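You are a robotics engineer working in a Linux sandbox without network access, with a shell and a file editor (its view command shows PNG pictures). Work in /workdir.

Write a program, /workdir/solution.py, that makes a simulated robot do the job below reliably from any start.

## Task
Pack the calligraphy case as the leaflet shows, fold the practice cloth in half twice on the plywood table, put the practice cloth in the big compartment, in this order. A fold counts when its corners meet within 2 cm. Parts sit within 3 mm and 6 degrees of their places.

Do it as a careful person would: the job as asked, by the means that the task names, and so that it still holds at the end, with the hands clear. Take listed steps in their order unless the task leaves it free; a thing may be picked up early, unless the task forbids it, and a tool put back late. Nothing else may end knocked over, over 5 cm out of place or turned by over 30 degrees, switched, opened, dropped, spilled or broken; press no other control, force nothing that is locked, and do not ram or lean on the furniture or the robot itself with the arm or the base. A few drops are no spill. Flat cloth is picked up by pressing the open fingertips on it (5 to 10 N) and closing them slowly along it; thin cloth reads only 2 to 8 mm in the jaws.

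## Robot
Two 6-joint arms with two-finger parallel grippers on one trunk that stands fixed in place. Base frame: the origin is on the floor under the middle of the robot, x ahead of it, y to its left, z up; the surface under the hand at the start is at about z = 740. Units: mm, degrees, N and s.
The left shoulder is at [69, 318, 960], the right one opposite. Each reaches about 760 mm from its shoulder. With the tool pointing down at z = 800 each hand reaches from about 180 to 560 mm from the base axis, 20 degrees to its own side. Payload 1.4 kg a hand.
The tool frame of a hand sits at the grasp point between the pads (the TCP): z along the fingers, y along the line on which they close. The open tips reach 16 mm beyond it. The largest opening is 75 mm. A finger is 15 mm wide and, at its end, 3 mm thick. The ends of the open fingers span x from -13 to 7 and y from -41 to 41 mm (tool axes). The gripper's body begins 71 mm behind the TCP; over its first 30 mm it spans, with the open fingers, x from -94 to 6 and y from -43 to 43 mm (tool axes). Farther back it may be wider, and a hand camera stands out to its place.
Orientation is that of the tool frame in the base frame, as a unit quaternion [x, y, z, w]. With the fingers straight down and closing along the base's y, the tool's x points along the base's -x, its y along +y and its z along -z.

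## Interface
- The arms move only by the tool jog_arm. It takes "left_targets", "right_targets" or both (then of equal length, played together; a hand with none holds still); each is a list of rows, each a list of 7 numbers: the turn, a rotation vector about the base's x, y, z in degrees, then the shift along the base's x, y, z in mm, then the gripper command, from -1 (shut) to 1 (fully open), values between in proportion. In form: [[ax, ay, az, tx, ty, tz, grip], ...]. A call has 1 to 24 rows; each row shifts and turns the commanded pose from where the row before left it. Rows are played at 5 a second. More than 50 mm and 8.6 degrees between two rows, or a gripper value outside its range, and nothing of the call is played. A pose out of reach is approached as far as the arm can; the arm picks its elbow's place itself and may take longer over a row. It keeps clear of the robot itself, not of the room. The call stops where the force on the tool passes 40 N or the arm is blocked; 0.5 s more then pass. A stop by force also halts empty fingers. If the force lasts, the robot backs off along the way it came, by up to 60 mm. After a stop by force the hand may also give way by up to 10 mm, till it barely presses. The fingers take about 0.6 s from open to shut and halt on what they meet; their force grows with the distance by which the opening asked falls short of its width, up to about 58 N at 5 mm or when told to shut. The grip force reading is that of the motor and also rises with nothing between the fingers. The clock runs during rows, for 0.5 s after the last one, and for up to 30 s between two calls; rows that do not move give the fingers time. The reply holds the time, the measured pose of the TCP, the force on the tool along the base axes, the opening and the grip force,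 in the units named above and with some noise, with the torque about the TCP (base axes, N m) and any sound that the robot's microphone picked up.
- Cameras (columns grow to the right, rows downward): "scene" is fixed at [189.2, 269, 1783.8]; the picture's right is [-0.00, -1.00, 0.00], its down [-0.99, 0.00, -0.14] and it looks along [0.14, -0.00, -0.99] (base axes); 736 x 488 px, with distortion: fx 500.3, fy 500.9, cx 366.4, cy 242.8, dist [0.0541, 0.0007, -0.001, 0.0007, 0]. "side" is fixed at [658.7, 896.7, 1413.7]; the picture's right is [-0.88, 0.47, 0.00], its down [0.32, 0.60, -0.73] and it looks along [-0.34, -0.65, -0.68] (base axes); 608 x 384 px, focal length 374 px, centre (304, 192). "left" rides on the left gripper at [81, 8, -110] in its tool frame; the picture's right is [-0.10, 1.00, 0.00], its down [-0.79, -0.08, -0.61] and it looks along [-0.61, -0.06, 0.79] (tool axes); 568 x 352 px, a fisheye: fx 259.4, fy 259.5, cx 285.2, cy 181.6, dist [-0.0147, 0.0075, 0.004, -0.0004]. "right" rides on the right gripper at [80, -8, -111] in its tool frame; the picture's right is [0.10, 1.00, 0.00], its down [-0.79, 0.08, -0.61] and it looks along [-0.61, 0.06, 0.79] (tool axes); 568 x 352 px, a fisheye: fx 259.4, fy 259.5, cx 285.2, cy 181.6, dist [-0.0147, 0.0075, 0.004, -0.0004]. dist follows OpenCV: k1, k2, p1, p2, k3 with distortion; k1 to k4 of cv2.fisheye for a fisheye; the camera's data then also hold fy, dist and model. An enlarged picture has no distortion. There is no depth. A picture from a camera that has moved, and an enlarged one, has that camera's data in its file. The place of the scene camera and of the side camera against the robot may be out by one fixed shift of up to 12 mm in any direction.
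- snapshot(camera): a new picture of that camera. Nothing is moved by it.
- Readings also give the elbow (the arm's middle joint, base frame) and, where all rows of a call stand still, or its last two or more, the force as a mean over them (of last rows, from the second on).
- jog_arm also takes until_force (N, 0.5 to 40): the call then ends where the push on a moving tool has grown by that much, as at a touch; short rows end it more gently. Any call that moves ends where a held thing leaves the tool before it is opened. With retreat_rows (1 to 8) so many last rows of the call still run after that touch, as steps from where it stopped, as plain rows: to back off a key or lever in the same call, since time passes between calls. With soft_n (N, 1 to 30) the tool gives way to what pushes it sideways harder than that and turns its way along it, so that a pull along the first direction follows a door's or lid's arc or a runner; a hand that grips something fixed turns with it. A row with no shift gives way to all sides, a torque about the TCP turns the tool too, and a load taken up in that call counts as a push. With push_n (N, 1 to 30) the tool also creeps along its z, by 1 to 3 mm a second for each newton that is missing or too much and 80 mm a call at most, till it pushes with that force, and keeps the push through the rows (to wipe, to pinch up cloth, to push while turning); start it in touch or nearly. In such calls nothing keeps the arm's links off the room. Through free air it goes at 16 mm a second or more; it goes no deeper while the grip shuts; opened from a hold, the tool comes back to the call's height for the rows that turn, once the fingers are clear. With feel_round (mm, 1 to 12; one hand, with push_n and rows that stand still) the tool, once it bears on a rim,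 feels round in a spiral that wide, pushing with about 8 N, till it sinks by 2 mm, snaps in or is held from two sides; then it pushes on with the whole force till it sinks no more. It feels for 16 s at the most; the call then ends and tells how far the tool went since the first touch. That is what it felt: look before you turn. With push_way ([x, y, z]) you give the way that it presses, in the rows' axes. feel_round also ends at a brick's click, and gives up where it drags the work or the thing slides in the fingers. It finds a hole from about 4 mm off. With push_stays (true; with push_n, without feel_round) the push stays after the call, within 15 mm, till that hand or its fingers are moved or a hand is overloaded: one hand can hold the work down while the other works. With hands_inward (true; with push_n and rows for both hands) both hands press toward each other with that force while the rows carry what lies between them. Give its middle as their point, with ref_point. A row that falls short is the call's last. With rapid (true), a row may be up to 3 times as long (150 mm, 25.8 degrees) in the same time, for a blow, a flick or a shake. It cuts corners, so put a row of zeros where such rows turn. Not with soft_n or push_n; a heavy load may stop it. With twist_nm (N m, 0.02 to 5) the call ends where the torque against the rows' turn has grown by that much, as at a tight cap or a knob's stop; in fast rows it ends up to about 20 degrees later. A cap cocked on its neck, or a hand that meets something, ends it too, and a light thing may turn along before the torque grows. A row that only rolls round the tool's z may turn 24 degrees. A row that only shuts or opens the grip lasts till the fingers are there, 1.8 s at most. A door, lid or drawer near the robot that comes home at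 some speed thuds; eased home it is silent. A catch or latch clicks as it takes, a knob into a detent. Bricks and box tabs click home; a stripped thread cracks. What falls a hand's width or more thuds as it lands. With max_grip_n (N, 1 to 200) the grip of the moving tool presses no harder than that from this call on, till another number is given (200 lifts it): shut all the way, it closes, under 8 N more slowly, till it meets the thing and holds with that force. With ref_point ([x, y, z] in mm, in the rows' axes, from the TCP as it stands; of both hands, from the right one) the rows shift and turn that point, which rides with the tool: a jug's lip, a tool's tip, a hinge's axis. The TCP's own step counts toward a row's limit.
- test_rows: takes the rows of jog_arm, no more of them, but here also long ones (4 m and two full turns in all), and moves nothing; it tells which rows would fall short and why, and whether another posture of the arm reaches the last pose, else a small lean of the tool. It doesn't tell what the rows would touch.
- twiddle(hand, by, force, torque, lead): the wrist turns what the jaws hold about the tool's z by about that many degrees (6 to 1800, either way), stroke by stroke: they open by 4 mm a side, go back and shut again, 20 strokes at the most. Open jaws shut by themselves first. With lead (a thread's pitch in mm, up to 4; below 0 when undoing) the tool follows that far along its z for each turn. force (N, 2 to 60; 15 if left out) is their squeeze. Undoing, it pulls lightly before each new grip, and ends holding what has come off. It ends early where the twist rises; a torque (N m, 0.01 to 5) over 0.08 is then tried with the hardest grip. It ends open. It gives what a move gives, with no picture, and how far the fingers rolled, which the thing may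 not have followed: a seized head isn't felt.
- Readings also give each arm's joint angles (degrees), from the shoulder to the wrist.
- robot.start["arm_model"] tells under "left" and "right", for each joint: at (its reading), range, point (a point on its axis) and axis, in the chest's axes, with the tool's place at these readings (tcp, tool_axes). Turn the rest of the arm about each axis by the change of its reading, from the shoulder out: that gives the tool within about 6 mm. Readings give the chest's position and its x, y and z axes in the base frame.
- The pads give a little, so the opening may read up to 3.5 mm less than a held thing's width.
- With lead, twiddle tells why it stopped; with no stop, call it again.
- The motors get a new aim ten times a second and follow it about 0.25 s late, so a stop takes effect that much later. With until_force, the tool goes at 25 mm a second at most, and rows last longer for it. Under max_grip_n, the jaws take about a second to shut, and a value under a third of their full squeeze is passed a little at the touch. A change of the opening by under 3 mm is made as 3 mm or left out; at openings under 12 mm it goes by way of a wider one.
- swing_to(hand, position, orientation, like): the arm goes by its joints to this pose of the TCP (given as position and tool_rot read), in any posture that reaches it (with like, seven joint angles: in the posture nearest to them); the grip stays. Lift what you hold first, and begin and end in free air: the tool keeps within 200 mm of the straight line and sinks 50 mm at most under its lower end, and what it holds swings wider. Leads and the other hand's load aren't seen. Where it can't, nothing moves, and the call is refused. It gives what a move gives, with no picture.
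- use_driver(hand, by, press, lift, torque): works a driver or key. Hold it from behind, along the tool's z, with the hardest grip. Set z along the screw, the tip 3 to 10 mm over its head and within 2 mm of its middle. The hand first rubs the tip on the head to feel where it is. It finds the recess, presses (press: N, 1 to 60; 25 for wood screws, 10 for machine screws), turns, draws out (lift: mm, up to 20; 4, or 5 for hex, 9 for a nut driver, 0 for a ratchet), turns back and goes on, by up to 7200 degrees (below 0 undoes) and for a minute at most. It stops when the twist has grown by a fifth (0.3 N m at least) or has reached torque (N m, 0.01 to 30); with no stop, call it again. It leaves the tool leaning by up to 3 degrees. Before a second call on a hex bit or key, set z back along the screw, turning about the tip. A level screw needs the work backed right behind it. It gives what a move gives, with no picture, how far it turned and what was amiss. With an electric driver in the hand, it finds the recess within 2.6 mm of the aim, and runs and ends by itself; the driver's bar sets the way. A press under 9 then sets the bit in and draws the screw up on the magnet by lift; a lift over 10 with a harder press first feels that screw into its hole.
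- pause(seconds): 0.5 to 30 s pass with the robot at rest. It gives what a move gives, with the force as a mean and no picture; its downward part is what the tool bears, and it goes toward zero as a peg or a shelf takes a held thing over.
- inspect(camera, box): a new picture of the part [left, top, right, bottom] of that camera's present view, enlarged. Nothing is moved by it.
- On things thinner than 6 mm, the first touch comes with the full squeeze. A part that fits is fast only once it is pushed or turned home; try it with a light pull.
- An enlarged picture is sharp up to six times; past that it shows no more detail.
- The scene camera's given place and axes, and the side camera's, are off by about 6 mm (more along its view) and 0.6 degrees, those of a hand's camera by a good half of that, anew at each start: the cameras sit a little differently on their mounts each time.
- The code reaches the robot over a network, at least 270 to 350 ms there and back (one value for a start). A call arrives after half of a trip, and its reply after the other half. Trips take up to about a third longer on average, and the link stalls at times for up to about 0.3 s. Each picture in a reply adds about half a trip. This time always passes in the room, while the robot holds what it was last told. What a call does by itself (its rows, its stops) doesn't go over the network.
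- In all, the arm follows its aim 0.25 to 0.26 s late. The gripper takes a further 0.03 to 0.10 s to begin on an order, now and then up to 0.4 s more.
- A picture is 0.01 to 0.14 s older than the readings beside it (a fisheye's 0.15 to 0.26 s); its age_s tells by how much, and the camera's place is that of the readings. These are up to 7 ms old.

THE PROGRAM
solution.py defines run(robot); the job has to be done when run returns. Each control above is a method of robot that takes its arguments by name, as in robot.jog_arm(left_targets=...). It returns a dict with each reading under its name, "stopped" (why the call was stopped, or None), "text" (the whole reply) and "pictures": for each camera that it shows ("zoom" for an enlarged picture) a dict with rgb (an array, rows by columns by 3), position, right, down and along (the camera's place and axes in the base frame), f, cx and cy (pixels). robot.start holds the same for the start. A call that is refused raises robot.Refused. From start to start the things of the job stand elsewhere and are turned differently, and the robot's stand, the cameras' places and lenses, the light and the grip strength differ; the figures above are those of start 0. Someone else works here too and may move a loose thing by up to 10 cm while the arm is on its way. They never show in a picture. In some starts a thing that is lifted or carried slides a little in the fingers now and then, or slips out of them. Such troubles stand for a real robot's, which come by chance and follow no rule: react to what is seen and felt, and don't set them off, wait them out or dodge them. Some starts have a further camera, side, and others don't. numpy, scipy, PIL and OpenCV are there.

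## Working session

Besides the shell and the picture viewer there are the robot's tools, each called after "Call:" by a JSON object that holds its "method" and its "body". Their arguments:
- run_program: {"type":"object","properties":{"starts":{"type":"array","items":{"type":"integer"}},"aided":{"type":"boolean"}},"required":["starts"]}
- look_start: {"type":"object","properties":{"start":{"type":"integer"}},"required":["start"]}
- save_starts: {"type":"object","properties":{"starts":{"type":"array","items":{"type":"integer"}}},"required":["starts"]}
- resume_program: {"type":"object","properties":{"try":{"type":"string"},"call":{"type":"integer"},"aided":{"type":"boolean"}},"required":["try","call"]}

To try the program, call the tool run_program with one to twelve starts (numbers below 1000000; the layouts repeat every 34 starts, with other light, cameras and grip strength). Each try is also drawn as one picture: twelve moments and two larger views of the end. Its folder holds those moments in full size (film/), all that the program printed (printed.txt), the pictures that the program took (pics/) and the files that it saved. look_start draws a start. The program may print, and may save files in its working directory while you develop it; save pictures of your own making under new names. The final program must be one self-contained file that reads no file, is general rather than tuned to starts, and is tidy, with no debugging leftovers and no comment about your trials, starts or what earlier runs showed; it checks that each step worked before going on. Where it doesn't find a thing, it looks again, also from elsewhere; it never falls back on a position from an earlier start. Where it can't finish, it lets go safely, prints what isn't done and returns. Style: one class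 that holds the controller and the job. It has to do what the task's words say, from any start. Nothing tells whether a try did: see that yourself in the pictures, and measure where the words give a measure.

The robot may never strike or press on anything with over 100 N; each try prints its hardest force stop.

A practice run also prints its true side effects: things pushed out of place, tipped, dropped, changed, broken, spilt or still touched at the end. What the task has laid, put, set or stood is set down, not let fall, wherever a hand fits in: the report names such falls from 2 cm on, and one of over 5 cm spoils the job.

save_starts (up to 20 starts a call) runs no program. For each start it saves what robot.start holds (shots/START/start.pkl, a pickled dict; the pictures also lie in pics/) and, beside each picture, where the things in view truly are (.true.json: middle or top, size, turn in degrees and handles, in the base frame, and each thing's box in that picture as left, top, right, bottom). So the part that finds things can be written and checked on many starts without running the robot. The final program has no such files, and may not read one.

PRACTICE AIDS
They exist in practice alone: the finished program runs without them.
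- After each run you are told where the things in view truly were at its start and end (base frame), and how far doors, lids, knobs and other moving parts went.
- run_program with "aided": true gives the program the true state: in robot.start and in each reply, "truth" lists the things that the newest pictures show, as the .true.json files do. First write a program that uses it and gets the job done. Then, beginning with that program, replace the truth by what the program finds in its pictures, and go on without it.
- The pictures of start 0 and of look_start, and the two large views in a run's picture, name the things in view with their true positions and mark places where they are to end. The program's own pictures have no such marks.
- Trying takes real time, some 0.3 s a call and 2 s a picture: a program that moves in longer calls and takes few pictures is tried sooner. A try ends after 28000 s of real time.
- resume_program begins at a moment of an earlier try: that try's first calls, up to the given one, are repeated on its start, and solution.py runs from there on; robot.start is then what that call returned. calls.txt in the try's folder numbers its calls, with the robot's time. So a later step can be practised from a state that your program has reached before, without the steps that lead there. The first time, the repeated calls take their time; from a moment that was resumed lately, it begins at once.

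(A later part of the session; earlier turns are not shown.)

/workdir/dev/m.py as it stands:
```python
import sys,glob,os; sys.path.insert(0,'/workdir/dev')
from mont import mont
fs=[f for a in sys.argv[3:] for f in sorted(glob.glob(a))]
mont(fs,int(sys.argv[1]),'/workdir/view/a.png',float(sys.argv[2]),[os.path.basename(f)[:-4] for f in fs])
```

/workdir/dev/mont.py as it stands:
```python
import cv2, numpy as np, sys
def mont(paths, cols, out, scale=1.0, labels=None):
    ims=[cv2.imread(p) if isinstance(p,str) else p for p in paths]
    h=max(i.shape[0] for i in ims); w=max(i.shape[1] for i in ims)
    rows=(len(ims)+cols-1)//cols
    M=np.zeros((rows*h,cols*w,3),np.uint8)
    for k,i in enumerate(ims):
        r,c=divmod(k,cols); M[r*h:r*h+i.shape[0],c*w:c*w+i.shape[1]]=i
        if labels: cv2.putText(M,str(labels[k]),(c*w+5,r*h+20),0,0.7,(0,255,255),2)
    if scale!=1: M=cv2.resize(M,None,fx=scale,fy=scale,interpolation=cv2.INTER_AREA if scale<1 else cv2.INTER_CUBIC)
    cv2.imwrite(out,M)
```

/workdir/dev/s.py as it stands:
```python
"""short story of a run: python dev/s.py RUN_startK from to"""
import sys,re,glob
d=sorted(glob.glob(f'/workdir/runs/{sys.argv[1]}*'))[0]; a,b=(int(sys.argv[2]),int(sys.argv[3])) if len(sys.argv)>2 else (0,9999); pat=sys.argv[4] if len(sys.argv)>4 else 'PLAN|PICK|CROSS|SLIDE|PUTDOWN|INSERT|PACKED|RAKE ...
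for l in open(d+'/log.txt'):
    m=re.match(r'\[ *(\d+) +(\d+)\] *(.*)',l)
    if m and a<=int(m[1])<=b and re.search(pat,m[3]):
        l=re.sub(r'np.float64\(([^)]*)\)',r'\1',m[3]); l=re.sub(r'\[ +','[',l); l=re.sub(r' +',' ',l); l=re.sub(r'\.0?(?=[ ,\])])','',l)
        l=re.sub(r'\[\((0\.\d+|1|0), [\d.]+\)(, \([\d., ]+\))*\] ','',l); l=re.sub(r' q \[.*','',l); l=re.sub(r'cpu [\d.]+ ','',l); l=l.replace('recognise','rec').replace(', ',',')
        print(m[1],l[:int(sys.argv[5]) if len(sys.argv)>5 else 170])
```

```bash
cd /workdir; python dev/s.py 060_start366 609 628 'move|gap|hold' 190 | cut -c1-175; python dev/m.py 2 0.6 'runs/060_start366/ov/061*_hold.jpg' 'runs/060_start366/ov/062[37]_rec.jpg'; echo == 372;  python dev/s.py 060_start372 104 125 'move|PLAN|PICK|recognise|dest|STOP|hold' 170
```

```text
609 hold left True [216] [0.85] change [0.06 -0.5 -0.03 -0.33 -0.12 -0 ] true [([203,537,756],-89,90)] est [208 543 755.9] yaw 5.3 lean 90.7
609 PICK ink bottle True gap 30.5
610 move left to [211.8 543.2 801.1] err [-1.6 -2.5 -0.8] [-0.5 0.4 -0 ] lead [0.2 -1.5 0.2 1.3 0.5 -0 ] gap 30.5
613 move left to [399.7 417.6 800.2] err [-2.9 -0.6 -1.1] [0.5 0.7 -0.4] lead [-0.2 1.1 -0 -0.2 -0.5 0.6] gap 30.5
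615 hold left True [216] [0.84] change [-0.03 0.1 0.04 -0.1 -0.04 0.15] true [([392,410,788],1,90)] est [395.9 415.3 787.3] yaw 127.8 lean 90.5
616 move left to [399.7 417.6 782.4] err [1 -0.4 2.5] [0.1 -0.2 0.1] lead [0.5 1.3 -1 -0.3 0.5 -1 ] gap 30.5
617 move left to [399.7 417.6 773.9] err [1.8 1 3.9] [0.3 -0.4 -0.1] lead [0.5 1.5 -0.6 -0.5 0.4 -0.8] gap 30.5
618 move left to [399.7 417.6 772.4] err [1.7 0.7 5.4] [-0.1 -0.5 0.1] lead [0.4 1.6 0.8 -0.8 -0 0 ] gap 30.5
619 move left to [399.7 417.6 770.4] err [1.2 -1 7.1] [-0.4 -0.2 0.3] lead [-0.3 1.9 0.4 -1 1 0.5] gap 30.5
620 gap left 56 -> 39.2
621 move left to [399.4 415.4 817.6] err [-1.2 0.9 -14.7] [0.6 0.5 -0.5] lead [0.1 -3.1 -0.8 2.3 -0.8 0 ] gap 39.2
623 rec ink bottle merit 0.71 [401 422 765] yaw -176.9 lean 90 moved [-0.2 9.3 -2.1] true [([391,410,795],0,91)]
623 rec ink bottle merit 0.68 [188.4 283.1 773 ] yaw 6.7 lean 0 moved None true [([391,410,795],0,91)]
623 rec ink bottle merit 0.88 [426.3 456.4 784.3] yaw -4 lean 9.8 moved None true [([391,410,795],0,91)]
623 rec ink bottle merit 0.88 [429.3 458.4 785.6] yaw -6.2 lean 30.3 moved None true [([391,410,795],0,91)]
623 rec ink bottle merit 0.00 [346.3 536.3 794 ] yaw 0 lean 0 moved None true [([391,410,795],0,91)]
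623 rec ink bottle merit 0.00 [461.8 539.3 785.3] yaw -1.8 lean 17.3 moved None true [([391,410,795],0,91)]
625 move left to [404 422 812] err [-7.6 -2.3 -7.1] [0 2.1 -0.2] lead [-0.1 0 0.1 -1.3 0.2 -0.9] gap 39.2
627 rec ink bottle merit 0.52 [427.4 437.5 782 ] yaw -1 lean 0 moved [26.5 15.5 17 ] true [([279,340,756],-84,90)]
627 rec ink bottle merit 0.63 [450.6 376.6 765 ] yaw -38.2 lean 90 moved None true [([279,340,756],-84,90)]
627 rec ink bottle merit 0.00 [739.3 293.3 773 ] yaw 0 lean 0 moved None true [([279,340,756],-84,90)]
627 rec ink bottle merit 0.00 [763.3 569.3 773 ] yaw 0 lean 0 moved None true [([279,340,756],-84,90)]
627 rec ink bottle merit 0.06 [524.2 297.8 756 ] yaw -35.4 lean 90 moved None true [([279,340,756],-84,90)]
627 rec ink bottle merit 0.00 [623.8 309.8 773 ] yaw 0 lean 0 moved None true [([279,340,756],-84,90)]
627 PICK ink bottle False gap 39.2
628 move left to [128.1 576 999.3] err [-3.8 -10.1 -10 ] [-3.3 1.3 0.7] lead [0.3 -2 -1.4 -0.1 -1.1 0 ] gap 39.2
== 372
104 hold left True [180] [0.73] change [0.04 -0 0.33 0.05 -0.06 0.01] true [([445,-108,774],-91,91)] est [444.4 -108.3 773.9] yaw -0.6 lean 0.3
105 move left to [434.4 -105.2 767.8] err [1.3 -1.7 3.1] [-0.5 -0.3 0.1] lead [-0.3 1.2 0.9 -0.9 0.9 0.6] gap 10.7
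106 move left to [434.4 -105.2 767.8] err [-0.3 -3 3.3] [-0.4 -0 0.1] lead [-0.2 0.8 2 -1.7 1 0.3] gap 10.7
107 move left to [434.4 -105.2 759.3] err [1.6 -1.4 2.8] [-0.3 -0.2 -0.2] lead [0.4 0.9 1.5 -1.3 0.9 -0.5] gap 10.7
108 move left to [434.4 -105.2 757.8] err [1 -1.9 4.1] [-0.3 -0.2 -0.4] lead [0.1 1.1 1.4 -1.3 1 0.9] gap 10.7
109 move left to [434.4 -105.2 755.8] err [1.2 -1.8 6 ] [-0.3 -0.2 -0.4] lead [0.1 1.3 1.6 -1.6 1 0.9] gap 10.7
111 move left to [438.1 -110.7 807.3] err [-0.5 -0.4 -6 ] [0.3 0.1 -0.2] lead [0.2 -2 -0.8 1.1 -0.1 0 ] gap 36.0
112 rec brown brush merit 0.86 [427.8 -106.2 750.2] yaw 179.7 lean 0.1 moved [-23.1 0.9 -0.9] true [([453,-106,750],-90,90)]
112 PLAN none brown brush
114 move left to [318.4 393.1 1000.5] err [-1.5 -1.8 1 ] [-0.1 -0.1 0 ] lead [0.5 -0.8 0.4 0.6 -0.8 -1 ] gap 36.0
115 move right to [427.8 -106.2 807.2] err [-3.4 4 -0.6] [0.2 0.2 0 ] lead [-0.2 1.2 0.2 -0.5 0.5 -0.2] gap 0.0
116 rec brown brush merit 0.97 [435 -106.1 750.1] yaw -0.2 lean 0.1 moved [7.2 0.1 -0.1] true [([453,-106,750],-90,90)]
117 move right to [435 -106.1 780.1] err [0.4 -1.3 1.6] [-0.2 -0.6 0.3] lead [-0.3 1.7 -0.2 -0 -0.3 0.4] gap 0.0
118 move right to [435 -106.1 772.1] err [-2.2 -2 -1.8] [-0.7 0.1 0 ] lead [-0.1 3.2 -0.6 -2.1 0.5 -0.6] gap 0.0
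119 move right to [387.5 -23.9 772.1] err [1.9 -17.1 -12.1] [-3.7 -0.3 -0.1] lead [1 2 -0.7 -0.7 2.8 -1.2] gap 0.0
120 move right to [389.4 -41 810.1] err [-0.5 -2.3 -3.4] [-0.6 0.4 -0 ] lead [0.1 -1.8 -0.8 0.5 0.3 -0 ] gap 0.0
121 rec brown brush merit 0.53 [393.4 -24.6 746 ] yaw 2 lean 0 moved [5.9 -0.8 -4.1] true [([439,-75,750],91,90)]
121 rec brown brush merit 0.44 [382.7 -70.5 750 ] yaw 176.8 lean 0 moved None true [([439,-75,750],91,90)]
121 rec brown brush merit 0.36 [440.2 -229.8 767.3] yaw -176.9 lean 1.4 moved None true [([439,-75,750],91,90)]
121 rec brown brush merit 0.00 [925.8 441.8 746 ] yaw 36 lean 0 moved None true [([439,-75,750],91,90)]
122 move left to [127.9 568.7 999.1] err [-1.1 1.8 -1.1] [0.3 0.3 0.7] lead [0.2 0.9 -1 -0.5 0.3 -0.6] gap 36.0
123 move right to [119.5 -573.1 996.8] err [-2.2 1.4 0.5] [-0 0.1 -0.4] lead [-0.1 -0.8 0.2 0.7 0.8 0.8] gap 0.0
```

View /workdir/view/a.png

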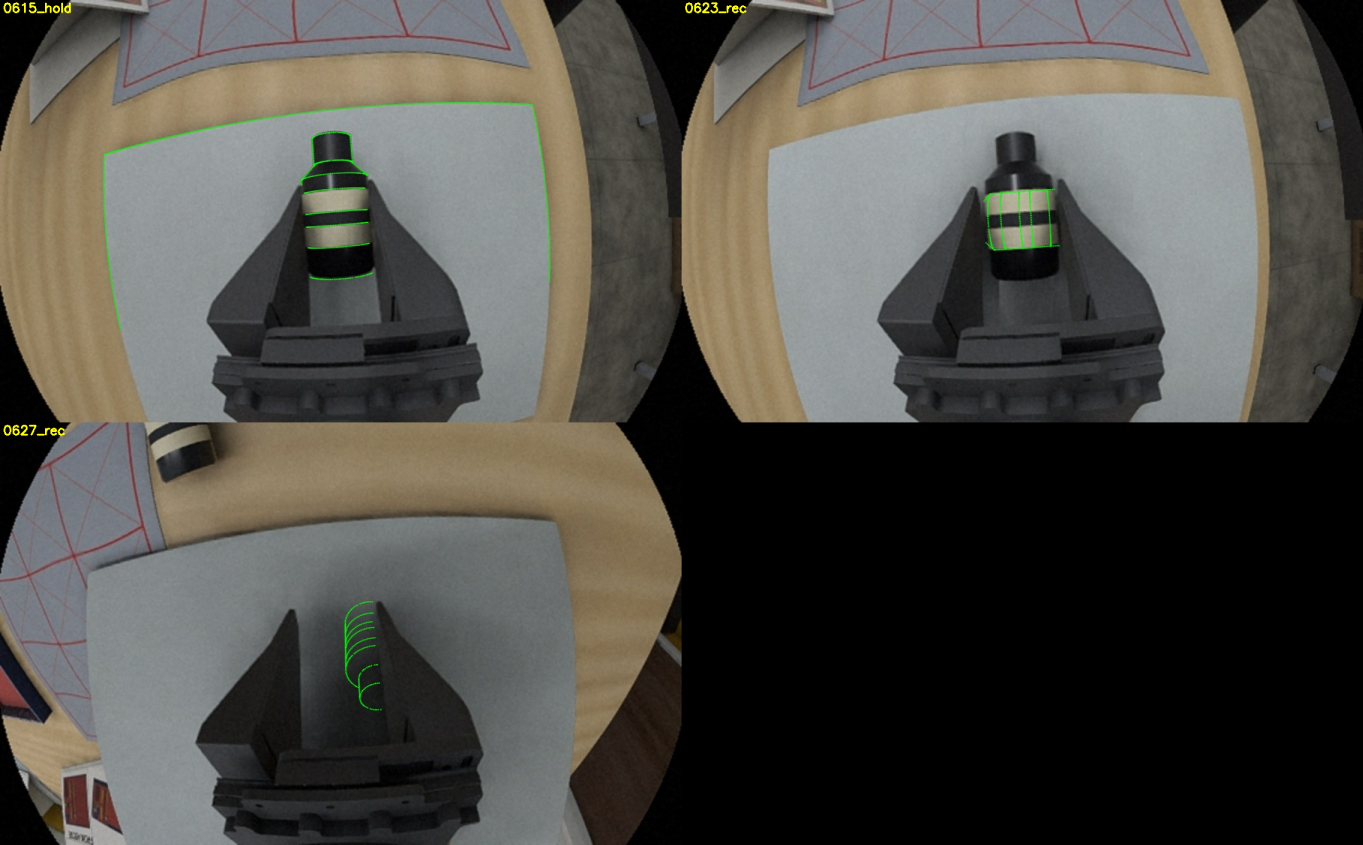

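```bash
cd /workdir; grep -h "recognise brown" runs/060_start371/log.txt | sed 's/np.float64//g' | cut -c1-250 | sed -n 1,7p;  grep -h "recognise brown" runs/060_start372/log.txt | sed 's/np.float64//g'| cut -c1-250 | sed -n 2,5p; ls runs/060_start371/ov | grep -E "^015"; python dev/m.py 2 0.7 'runs/060_start371/ov/015[5-9]_*.jpg' 'runs/060_start372/ov/011[26]_rec.jpg'
```

```text
[  9     5] recognise brown brush merit 0.98 [(0.88, 0.5)] [480.7 530.1 764.1] yaw -1.3 lean 0.1 moved None true [([463.0, 538.0, 764.0], -90.0, 90)]
[ 10     5] recognise brown brush merit 0.40 [(0.56, 0.11)] [321.2 -63.2 746. ] yaw -91.2 lean 0.0 moved None true [([463.0, 538.0, 764.0], -90.0, 90)]
[113   186] recognise brown brush merit 1.13 [(0.97, 0.52), (0.95, 0.52)] [480.4 529.6 764.1] yaw -1.2 lean 0.1 moved [-0.2 -0.5 -0.1] true [([463.0, 538.0, 764.0], -90.0, 90)]
[130   217] recognise brown brush merit 1.00 [(0.94, 0.39), (0.94, 0.39)] [455.5 -13.3 750.1] yaw -1.1 lean 0.0 moved [-1.2  1.   0.2] true [([451.0, -4.0, 750.0], -90.0, 90)]
[135   228] recognise brown brush merit 0.99 [(0.9, 0.43), (0.91, 0.41)] [455.5 -13.2 750.9] yaw -1.1 lean 0.5 moved [0.  0.1 0.9] true [([451.0, -4.0, 750.0], -90.0, 90)]
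[157   263] recognise brown brush merit 0.73 [(0.61, 0.44), (0.58, 0.43), (0.73, 0.36)] [ 471.5 -188.8  766.3] yaw -0.9 lean 2.3 moved [21.7 -1.1  3.3] true [([450.0, -180.0, 763.0], -90.0, 90)]
[157   263] recognise brown brush merit 0.74 [(0.74, 0.36)] [ 469.3 -188.7  767.1] yaw -0.9 lean 4.4 moved None true [([450.0, -180.0, 763.0], -90.0, 90)]
[ 94   149] recognise brown brush merit 1.07 [(0.88, 0.54), (0.91, 0.53)] [461.3 439.3 764.7] yaw 0.3 lean 0.7 moved [-0.1  0.   0.7] true [([463.0, 438.0, 764.0], -90.0, 90)]
[112   183] recognise brown brush merit 0.86 [(0.71, 0.41), (0.65, 0.4), (0.84, 0.4)] [ 427.8 -106.2  750.2] yaw 179.7 lean 0.1 moved [-23.1   0.9  -0.9] true [([453.0, -106.0, 750.0], -90.0, 90)]
[116   196] recognise brown brush merit 0.97 [(0.88, 0.39), (0.85, 0.4), (0.91, 0.44)] [ 435.  -106.1  750.1] yaw -0.2 lean 0.1 moved [ 7.2  0.1 -0.1] true [([453.0, -106.0, 750.0], -90.0, 90)]
[121   207] recognise brown brush merit 0.53 [(0.65, 0.12), (0.65, 0.12), (0.67, 0.04)] [393.4 -24.6 746. ] yaw 2.0 lean 0.0 moved [ 5.9 -0.8 -4.1] true [([439.0, -75.0, 750.0], 91.0, 90)]
0150_hold.jpg
0152_hold.jpg
0154_hold.jpg
0157_rec.jpg
0159_cross.jpg
```

View /workdir/view/a.png

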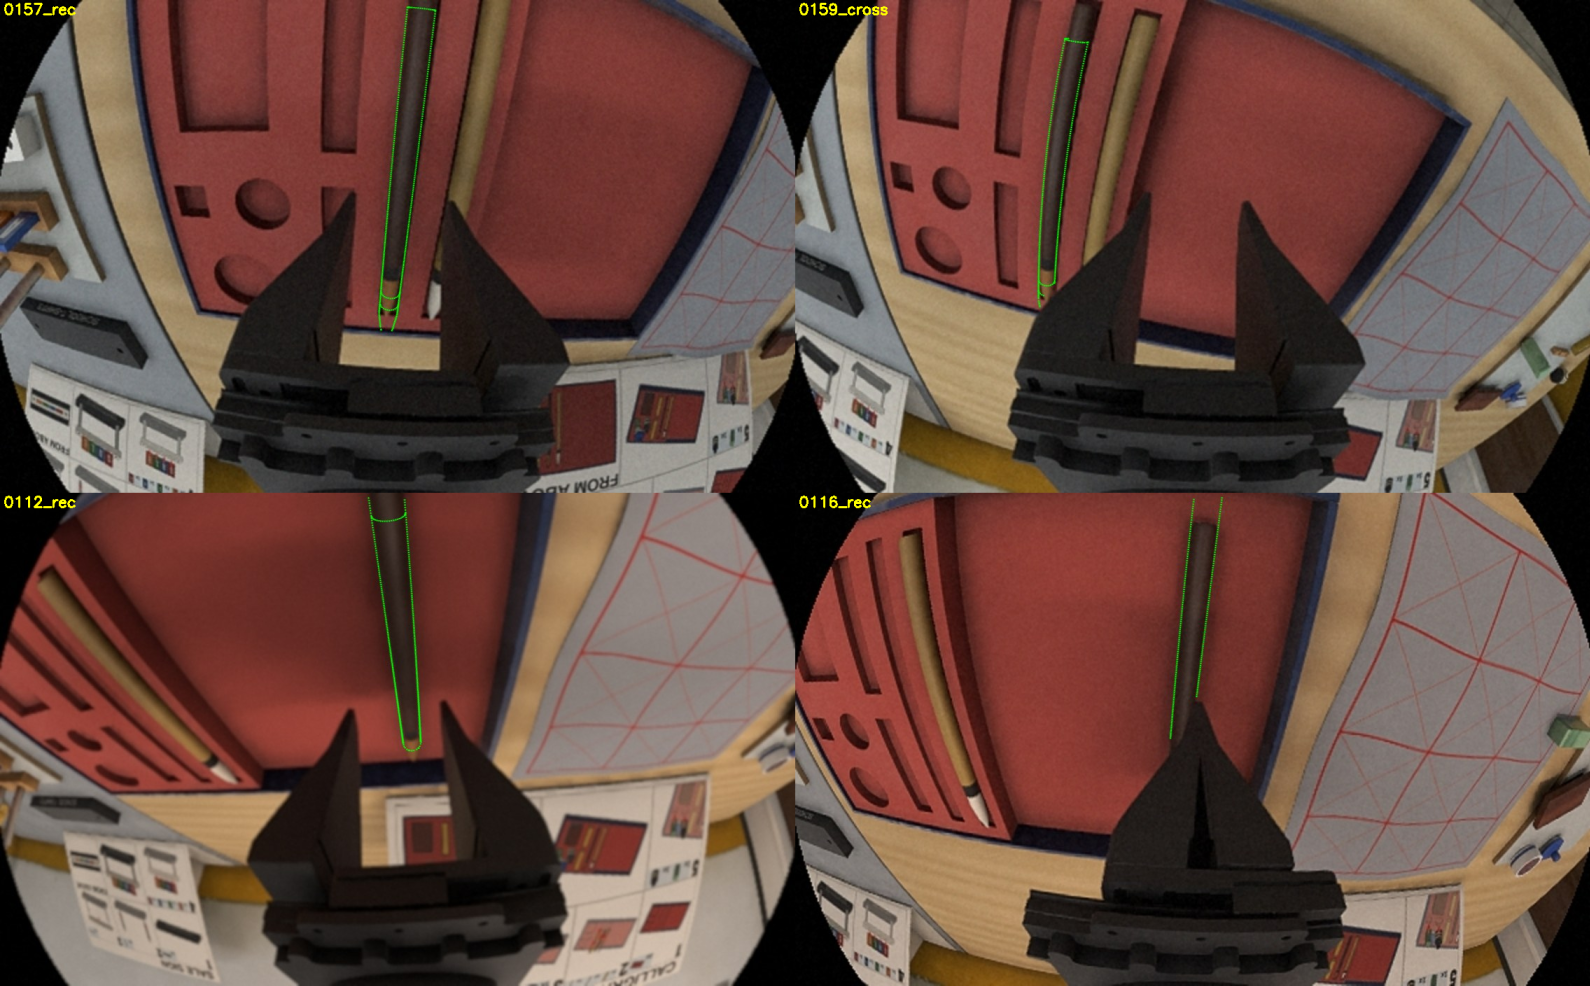

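```bash
cd /workdir; wc -l src/*; cat src/37_search*
```

```text
   190 src/10_geometry.py
   293 src/20_vision.py
   200 src/30_things.py
    60 src/35_ground.py
   341 src/37_search.py
   187 src/38_cloth_model.py
   385 src/40_control.py
   103 src/50_find.py
   499 src/60_parts.py
   344 src/70_cloth.py
    27 src/90_run.py
  2629 total
# ------------------------------------------------------------------------------- recognising parts

# Each colour's log red over green, log blue over green and log brightness, and their spreads.
COLOURS = {
    'plywood': ((0.17, -0.26, 0.0), (0.03, 0.04, 0.25)),
    'grey': ((0.0, 0.02, -0.08), (0.03, 0.045, 0.22)),
    'felt': ((0.73, -0.06, -0.45), (0.07, 0.04, 0.35)),
    'bamboo': ((0.19, -0.37, -0.28), (0.03, 0.04, 0.2)),
    'white': ((0.03, -0.01, 0.3), (0.03, 0.04, 0.2)),
    'ebony': ((0.21, -0.04, -0.88), (0.06, 0.04, 0.22)),
    'tuft': ((0.31, -0.35, -0.35), (0.04, 0.05, 0.2)),
    'brass': ((0.24, -0.85, -0.3), (0.08, 0.2, 0.6)),
    'paste': ((1.0, 0.01, -0.6), (0.13, 0.04, 0.25)),
    'slate': ((0.0, 0.07, -0.95), (0.04, 0.04, 0.28)),
    'blue': ((-0.24, 0.53, -0.45), (0.09, 0.13, 0.35)),
    'rosewood': ((0.36, -0.08, -0.62), (0.08, 0.05, 0.22)),
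    'jade': ((-0.12, -0.21, -0.2), (0.06, 0.07, 0.35)),
    'black': ((0.01, 0.01, -1.35), (0.06, 0.06, 0.35)),
    'cream': ((0.07, -0.17, -0.1), (0.03, 0.05, 0.3)),
}
# What some of them also look like, in shade or lit by the red felt.
SHADES = {'white': ['grey'], 'black': ['ebony', 'slate'], 'slate': ['ebony', 'black']}


def tints(rgb):
    red, green, blue = np.moveaxis(np.log(rgb + np.float32(3)), -1, 0)
    return np.stack([red - green, blue - green, (red + green + blue) / 3], -1)


def white_point(view, case):
    """The tints of a neutral grey in a picture, judged by the plywood, first by that round the case."""
    middle, plywood = origin(case.pose)[:2], np.array(COLOURS['plywood'][0])
    table = plan_view(view, middle - (190, 320), middle + (190, 620), TABLE, 4)
    white = np.array([0.0, -0.04, 4.7])
    for rgb, width in ((table, 1.5), (table, 1), (view.picture['rgb'][::3, ::3], 0.6)):
        tint = tints(rgb).reshape(-1, 3)
        near = (np.abs(tint - white - plywood) < width * np.array([0.08, 0.1, 0.6])).all(1)
        if near.sum() > 50:
            white = np.median(tint[near], 0) - plywood
    return white


def likeness(rgb, white, names):
    """How likely each pixel is to have one of the named colours rather than another."""
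    tint = (tints(rgb) - white).astype(np.float32)
    odds = {name: (1 + (((tint - np.float32(mean)) / np.float32(spread)) ** 2).sum(-1) / 8) ** -5
            for name, (mean, spread) in COLOURS.items()}
    return np.nan_to_num(sum(odds[name] for name in names) / (sum(odds.values()) + 1e-3))


def find_slab(view, length, width, z, trait, sides=4, low=(60, -700), high=(860, 950)):
    """The pose of the rectangle at whose sides a trait of the colours rises most, going inward.

    With three sides, the rectangle's far side does not count.
    """
    cell = 3.0
    tint = cv2.GaussianBlur(trait(plan_view(view, low, high, TABLE + z, cell)), (0, 0), 0.8)
    centre = (tint.shape[1] / 2, tint.shape[0] / 2)
    a, b = round(length / cell / 2), round(width / cell / 2)
    best = None
    for yaw in range(-30, 31, 2):
        spin = cv2.getRotationMatrix2D(centre, -yaw, 1)
        image = cv2.warpAffine(tint, spin, tint.shape[::-1], borderValue=np.nan)
        score = 1
        for axis, sign in ((0, 1), (1, 1), (1, -1), (0, -1))[:sides]:
            rise = sign * (np.roll(image, -1, axis) - np.roll(image, 1, axis))
            side = cv2.blur(np.nan_to_num(np.clip(rise, 0, 0.25), nan=0.04), ((2 * b, 1), (1, 2 * a))[axis])
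            score = score * np.roll(side + 0.1 * (4 - sides) * axis, sign * (a, b)[axis], axis)
        score[:a + 1] = score[-a - 1:] = score[:, :b] = score[:, -b:] = 0
        row, column = np.unravel_index(score.argmax(), score.shape)
        if best is None or score.max() > best[0]:
            place = cv2.invertAffineTransform(spin) @ (column, row, 1)
            best = score.max(), shift([*(low + cell * place[::-1]), TABLE]) @ turn(Z, yaw)
    return best[1]


def find_leaflet(view, case):
    """The pose of the leaflet's foot, where the plywood meets white paper behind the case."""
    def paper(rgb):
        return likeness(rgb, view.white, ['white']) / 10 - likeness(rgb, view.white, ['plywood']) / 5

    x, y = origin(case.pose)[:2]
    slab = find_slab(view, 30, 420, 5, paper, 3, (x + 135, y - 300), (x + 380, y + 900))
    return slab @ shift((-15, 0, 0))


def shadow(view, points, z):
    """Where the points appear on the plane at height z."""
    eye = origin(eye_pose(view))
    return (eye + (points - eye) * ((z - eye[2]) / np.minimum(points[:, 2] - eye[2], -15))[:, None])[:, :2]


def find_table(view, things):
    """The corners of the table top on which these things stand, as far as it is seen."""
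    cell, low = 4.0, np.array([100.0, -700.0])
    wood = likeness(plan_view(view, low, (900, 950), TABLE, cell), view.white, ['plywood', 'bamboo'])
    wood = cv2.morphologyEx(np.uint8(wood > 0.5), cv2.MORPH_OPEN, np.ones((3, 3)))
    cover(wood, (np.vstack([apply(t.pose, t.shape.points)[:, :2] for t in things]) - low) / cell, 1)
    _, labels, sizes, _ = cv2.connectedComponentsWithStats(cv2.dilate(wood, np.ones((9, 9))))
    cells = np.argwhere(wood * (labels == 1 + sizes[1:, cv2.CC_STAT_AREA].argmax()))
    return low + cell * cells[ConvexHull(cells).vertices]


def colour_plan(colours, view, low, high, z, cell, others):
    """A plan of where the colours show, with the other bodies blanked, but for case and board."""
    plan = likeness(plan_view(view, low, high, z, cell), view.white, colours).astype(np.float32)
    for body in others:
        if not any(body.shape is shape for shape in (CASE, BOARD, RAILS)):
            cover(plan, (shadow(view, apply(body.pose, body.shape.points), z) - low) / cell, 0)
    return plan


def colour_spots(part, view, table, others, count=5):
    """The places on the table where the part's main colour shows most."""
    cell, z, low = 3.0, TABLE + 20, table.min(0)
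    size = np.sort(np.ptp(part.shape.points, axis=0))
    plan = colour_plan(part.colours[:1], view, low, table.max(0), z, cell, others)
    blobs = cv2.GaussianBlur(plan, (0, 0), size[1] / 4 / cell)
    blobs -= cv2.GaussianBlur(plan, (0, 0), size[1] / cell)
    blobs *= cv2.erode(cover(np.zeros_like(blobs), (table - low) / cell, 1), np.ones((13, 13)),
                       borderValue=0)
    spots = []
    for _ in range(count):
        row, column = np.unravel_index(blobs.argmax(), blobs.shape)
        spots.append(np.array([*(low + cell * np.array([row, column])), z]))
        cv2.circle(blobs, (int(column), int(row)), round(size[2] * 0.7 / cell), -1, -1)
    return spots


def hardly_seen(part, pose):
    """Whether this is a paperweight on end, of which only the small top shows."""
    return part.shape.polished and abs(pose[2, 0]) > 0.7


def likely_stances(part, expected):
    """A paperweight looks much the same on its side, so it is taken to rest as it did, or upright."""
    if not part.shape.polished:
        return part.stances
    was = 0 if expected is None else np.abs(np.array(part.stances)[:, 2, :3] @ expected[2, :3]).argmax()
    return [part.stances[k] for k in ((0,), (1, 0), (2,))[was]]


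def guesses(part, view, spot, reach, cell, field, others, expected=None):
    """Poses within reach of a spot at which the part's silhouette fits its colours, best first."""
    half = 1.3 * part.radius + 12
    low, high = spot[:2] - half - reach, spot[:2] + half + reach + cell
    plan = colour_plan(part.colours, view, low, high, spot[2], cell, others)
    ring = np.ones((2 * round(4 / cell) + 1,) * 2, np.uint8)
    floor = spot[2] - headroom(field, spot)
    found = []
    for number, stance in enumerate(likely_stances(part, expected)):
        repeats = part.symmetry if stance[2, 2] > 0.5 else 2 if part.symmetry else 1
        for yaw in np.arange(0, 360 / repeats, 4 if part.radius > 60 else 9) if repeats else [0]:
            pose = turn(Z, yaw) @ stance
            pose = shift([*spot[:2], floor - apply(pose, part.shape.points)[:, 2].min()]) @ pose
            inside = np.zeros((int(2 * half / cell),) * 2, np.float32)
            for solid in part.shape.solids:
                cover(inside, (shadow(view, apply(pose, solid), spot[2]) - spot[:2] + half) / cell, 1)
            around = cv2.dilate(inside, ring) - inside
            pattern = inside / max(inside.sum(), 1) - around / max(around.sum(), 1)
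            score = cv2.matchTemplate(plan, pattern, cv2.TM_CCORR)
            slide = np.array(np.unravel_index(score.argmax(), score.shape)) * cell - reach
            found.append(Record(score=score.max(), stance=number, pose=shift([*slide, 0]) @ pose))
    return sorted(found, key=lambda guess: -guess.score)


def squared(pose, way, axis=None):
    """The pose turned the shortest way till one of its axes, or the given one, points that way."""
    axes = np.hstack([pose[:3, :3], -pose[:3, :3]]).T
    axis = axes[(axes @ way).argmax()] if axis is None else axis
    turned = pose.copy()
    turned[:3, :3] = Rotation.align_vectors([way], [axis])[0].as_matrix() @ pose[:3, :3]
    return turned


def visible(view, points, bodies):
    """The pixels of those points that are in the picture and that no body hides."""
    points = points[in_picture(view, project(view, points))]
    for body in [*bodies, *riders(view)]:
        points = points[~hidden(body, origin(eye_pose(view)), points)]
    return project(view, points)


def agreement(part, view, others):
    """How much of the part's visible surface has its colours in the picture."""
    points = apply(part.pose, part.skin[::1 + len(part.skin) // 400])
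    if part.shape.polished:
        top = squared(part.pose, UP)[2, :3] @ part.pose[:3, :3].T
        points = points[points @ top > (points @ top).max() - 1]
    uv = visible(view, points, [part, *others])
    if len(uv) < 10:
        return 0.0
    colours = {name for colour in part.colours for name in [colour, *SHADES.get(colour, ())]}
    return likeness(sample(view.picture['rgb'], uv[None]), view.white, colours).mean()


def groove_side(part, view, others):
    """How much darker a line shows where the seal's groove belongs than at its other end."""
    across, depths = np.linspace(-7, 7, 8), []
    ring = np.array([p for a in across for s in (10, -10) for p in ((a, s, 0), (s, a, 0))])
    for end in (1, -1):
        profile = []
        for z in np.arange(19, 25.6, 0.5):
            uv = visible(view, apply(part.pose, ring + end * z * UP), [part, *others])
            profile.append(np.log(sample(view.image, uv[None]).mean()) if len(uv) > 3 else np.nan)
        profile = np.array(profile)
        dips = np.minimum(profile[:-6], profile[6:]) - profile[3:-3]
        depths.append(np.nan_to_num(dips).max())
    return depths[0] - depths[1]


def judged(part, view, fit, others):
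    edges, colour = fit.share[0] * min(1, fit.count[0] / 20), agreement(part, view, others)
    return Record(pose=part.pose, edges=edges, colour=colour, merit=edges * (0.4 + colour ** 0.5))


def grounded(part, pose, floor):
    return lift(floor - apply(pose, part.shape.points)[:, 2].min()) @ pose


def sunk(part, field):
    """How deep a part is in the field, not counting the edges of steps."""
    return -headroom(-widened(-field, 4), apply(part.pose, part.skin)).min()


def supports(part, pose, field):
    """The ways in which a part near a step may rest, as poses and floors: on it, under it, leaning."""
    level = squared(pose, UP)
    around = apply(level, 1.4 * part.skin)
    floors = around[:, 2] - headroom(field, around)
    high = floors > floors.min() + 2
    if not high.any():
        return []
    pivot = shift(origin(level)) @ turn(Z, heading(around[high].mean(0) - around[~high].mean(0)))
    return [(level, np.median(floors[high])),
            *((pivot @ turn(Y, -lean) @ inverse(pivot) @ level, floors.min()) for lean in (0, 9, 17, 25))]


def fit_resting(part, view, pose, reach, field, others, floor=None):
    """Fit a part that rests on the field, from a pose that is up to reach mm off.

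    With a floor given, it keeps about the lean of that pose.
    """
    def rest(pose):
        return settled(part, squared(pose, UP), field) if floor is None else grounded(part, pose, floor)

    scale = view.picture['f'] / norm(origin(pose) - origin(eye_pose(view)))
    spacing = max(2.5, 2 * scale)
    part.pose = rest(pose)
    steps = project(view, origin(part.pose) + np.diag([1.0, 1, 0]))
    slide = best_slide(view, [part], reach * scale, others, spacing)
    part.pose = shift([*np.linalg.solve((steps[:2] - steps[2]).T, slide), 0]) @ part.pose
    for reaches in ([4 * scale, 3 * scale, 2 * scale], [1.5 * scale, 3, 2]):
        part.pose = rest(part.pose)
        lean = 0.5 if np.abs(part.pose[2, :3]).max() > 0.999 else 4
        doubt = doubt_about(part.pose, shift(origin(part.pose)), [lean, lean, 8, 8, 8, 0.3 + lean / 4])
        fit = align([view], [part], [unknown(part, doubt)], np.maximum(reaches, 2), others, spacing)
    found = judged(part, view, fit, others)
    if floor is not None:
        afloat = floor - origin(part.pose)[2] + headroom(widened(field, 4), origin(part.pose))
        found.merit *= 0.6 if max(sunk(part, field), afloat) > 2.5 else 1 - lean / 40
    return found


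def fit_in_place(part, view, pose, field, others):
    """Fit a part that is about at this pose, whatever it rests on."""
    part.pose = pose
    doubt = doubt_about(pose, shift(origin(pose)), [1.5, 1.5, 2, 1.5, 1.5, 0.7])
    fit = align([view], [part], [unknown(part, doubt)], [6, 4, 3, 2], others, 3)
    return judged(part, view, fit, others)


def best_of(fits):
    return max(fits, key=lambda fit: fit.merit)


def fit_from(part, view, ranked, field, others):
    """The best fit that comes of a few guesses at one stance, with more tries where it is poor."""
    starts = []
    for guess in ranked:
        if len(starts) < 3 and all(norm(untwist(inverse(pose) @ guess.pose)[:3]) > 12 for pose in starts):
            starts.append(guess.pose)
    best = best_of(fit_resting(part, view, pose, 7, field, others) for pose in starts)
    if best.edges > 0.85 or best.colour < 0.2:
        return best
    turned = shift(origin(best.pose)) @ turn(Z, (-6, 6)) @ shift(-origin(best.pose)) @ best.pose
    best = best_of([best, *(fit_resting(part, view, pose, 5, field, others) for pose in turned)])
    return best_of([best, *(fit_resting(part, view, pose, 10, field, others, floor)
                            for pose, floor in supports(part, best.pose, field))])


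def recognise(part, view, spot, reach, field, others, expected=None):
    """The best fit of a part within reach of a spot, where the part is then put."""
    fits = []
    if expected is not None:
        fits = [fit_resting(part, view, expected, 5, field, others),
                fit_in_place(part, view, expected, field, others)]
        for fit in fits:
            fit.merit += 0.04
    if all(fit.merit < 0.95 for fit in fits):
        ranked = guesses(part, view, spot, reach, 1.5, field, others, expected)
        ranked = [guess for guess in ranked if guess.score >= ranked[0].score - 0.3]
        fits += [fit_from(part, view, [guess for guess in ranked if guess.stance == stance], field, others)
                 for stance in {guess.stance for guess in ranked}]
    best = best_of(fits)
    part.pose = best.pose
    ground = height_field([body for body in others if body is not part.base]) if part.base else field
    part.pose = lift(max(0.0, sunk(part, ground))) @ part.pose
    if part.name == 'seal':
        if expected is not None and expected[:3, 2] @ part.pose[:3, 2] < 0:
            part.pose = part.pose @ turn(Y, 180)
        if groove_side(part, view, others) < -0.04:
            part.pose = part.pose @ turn(Y, 180)
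    return Record(pose=part.pose, merit=best.merit, fits=fits)


def twins(part):
    """The poses in which the part looks as it does now."""
    if 'brush' in part.name:
        return part.pose @ turn(X, np.arange(360))
    poses = part.pose @ turn(Z, np.arange(0, 360, 360 / (part.symmetry or 720)))
    return np.concatenate([poses, poses @ turn(X, 180)]) if part.name == 'paperweight' else poses


def nearest_twin(part, like):
    poses = twins(part)
    return poses[np.einsum('nij,ij->n', poses[:, :3, :3], like[:3, :3]).argmax()]


def in_stance(part):
    """The twin of the part's pose that is nearest to one of its stances."""
    poses = twins(part)
    return poses[(poses[:, 2, :3] @ np.array(part.stances)[:, 2, :3].T).max(1).round(6).argmax()]


def headroom_needed(part, T):
    """How far above a grasp the fingertips are clear of the part."""
    tips = apply(T, [(x, y, 16) for x in (-6, 6) for y in (-20, 20)])
    return float(np.clip(apply(part.pose, part.shape.points)[:, 2].max() - tips[:, 2].min() + 3, 8, 22))
```

```bash
cd /workdir; cat src/50_find*
```

```text
    def prepare(self):
        for hand in SIDE:
            self.swing(hand, forward(hand, PARKED * [SIDE[hand], 1, 1, 1, 1, 1]))
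        self.survey()
        for hand in ('right', 'left'):
            self.calibrate(hand)
            self.park(hand, 20)
        for part in self.parts:
            if part.pose is None:
                self.seek(part)

    # ------------------------------------------------------------------------------- finding parts

    def look(self, hand):
        """A picture from a hand, set right by the case and the board, and whether those were seen."""
        arm, view = self.arms[hand], self.hand_view(hand)
        if arm.held:
            arm.held.pose = self.tool(hand) @ arm.hold
        view.placed = self.localise(hand, view, self.landmarks(), self.bodies())
        if arm.held:
            arm.held.pose = self.tool(hand) @ arm.hold
        return view

    def search(self, part, view, enlarge, best=Record(merit=0.65, pose=None)):
        """Seek a part all over the table in a picture, to better a fit; without any it has no pose."""
        others = self.bodies(part)
        field, blanked = height_field(others), [*others, self.leaflet]
        ranked = sorted((guesses(part, view, spot, part.radius, 3, field, blanked)[0]
                         for spot in colour_spots(part, view, self.table, blanked)),
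                        key=lambda guess: -guess.score)
        tried = []
        for guess in ranked:
            spot = origin(guess.pose)
            if guess.score > 0.15 and best.merit < 1 and all(norm(spot - old) > 15 for old in tried):
                tried.append(spot)
                close = self.scene_view(spot, 240 + 1.5 * part.radius) if enlarge else view
                best = best_of([best, recognise(part, close, spot, 12, field, others)])
        part.pose = best.pose

    def survey(self):
        """Find the furniture and the loose parts from above."""
        for hand in SIDE:
            if self.table is not None:
                self.park(hand)
        before = self.case.pose
        whole = self.find_furniture()
        loose = [part for part in self.parts
                 if not part.packed and all(part is not arm.held for arm in self.arms.values())]
        for part in self.parts:
            if part.packed:
                part.pose = self.case.pose @ inverse(before) @ part.pose
        for part in loose:
            part.pose = None
        for part in loose:
            self.search(part, whole, True)

    def seek(self, part):
        """Look for a lost part from above, then through the hands' cameras."""
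        self.survey()
        spots = [('left', self.board, (0, 0, 0)), ('right', self.case, (0, -60, 0)),
                 ('left', self.board, (0, -260, 0)), ('right', self.case, (0, 180, 0)),
                 ('left', self.board, (-120, 100, 0)), ('left', self.board, (160, 60, 0))]
        for hand, body, spot in spots:
            if part.pose is None:
                self.take_turn(hand)
                self.travel(hand, self.gaze(hand, apply(body.pose, spot), 170, tilt=-5), 75)
                self.search(part, self.look(hand), False)
        if part.pose is None:
            raise RuntimeError(f'the {part.name} was not found')

    def inspect_part(self, hand, part, sure=0.6):
        """Measure a resting part from close by, and give the picture.

        It is left without a pose if no fit is that sure.
        """
        view, others, expected = self.look(hand), self.bodies(part), part.pose
        fit = recognise(part, view, origin(part.pose), 15, height_field(others), others, expected)
        if fit.merit < 0.9 and hardly_seen(part, expected) and len(part.missed) < 2:
            part.pose = expected
        elif fit.merit < 0.9:
            self.search(part, view, False, Record(merit=max(0.85, fit.merit + 0.2),
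                                                  pose=fit.pose if fit.merit > sure else None))
        return view

    def look_aside(self, hand, T):
        """A picture from 80 mm beside a tool pose, toward the middle of the table."""
        pivot = shift(shoulder(hand))
        swing = np.degrees(80 / norm(origin(T - pivot)[:2])) * np.sign(self.case.pose[Y, 3] + 300 - T[Y, 3])
        self.travel(hand, self.raised(hand, pivot @ turn(Z, swing) @ inverse(pivot) @ T, 20))
        return self.look(hand)

    def cross_check(self, part, views, spread):
        """Fit a part to two pictures at once, since one alone hardly shows its height and lean."""
        if part.pose is not None and sum(view.placed for view in views) == 2:
            before = part.pose
            doubt = doubt_about(before, shift(origin(before)), [spread, spread, 1.5, spread, spread, spread])
            fit = align(views, [part], [unknown(part, doubt)], [6 + spread, 6, 4, 3, 2], self.bodies(part), 3)
            if fit.share[0] < 0.6 or hardly_seen(part, before):
                part.pose = before

    def on_table(self, points):
        return all(cv2.pointPolygonTest(np.float32(self.table), tuple(point[:2]), False) > 0 for point in points)
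```

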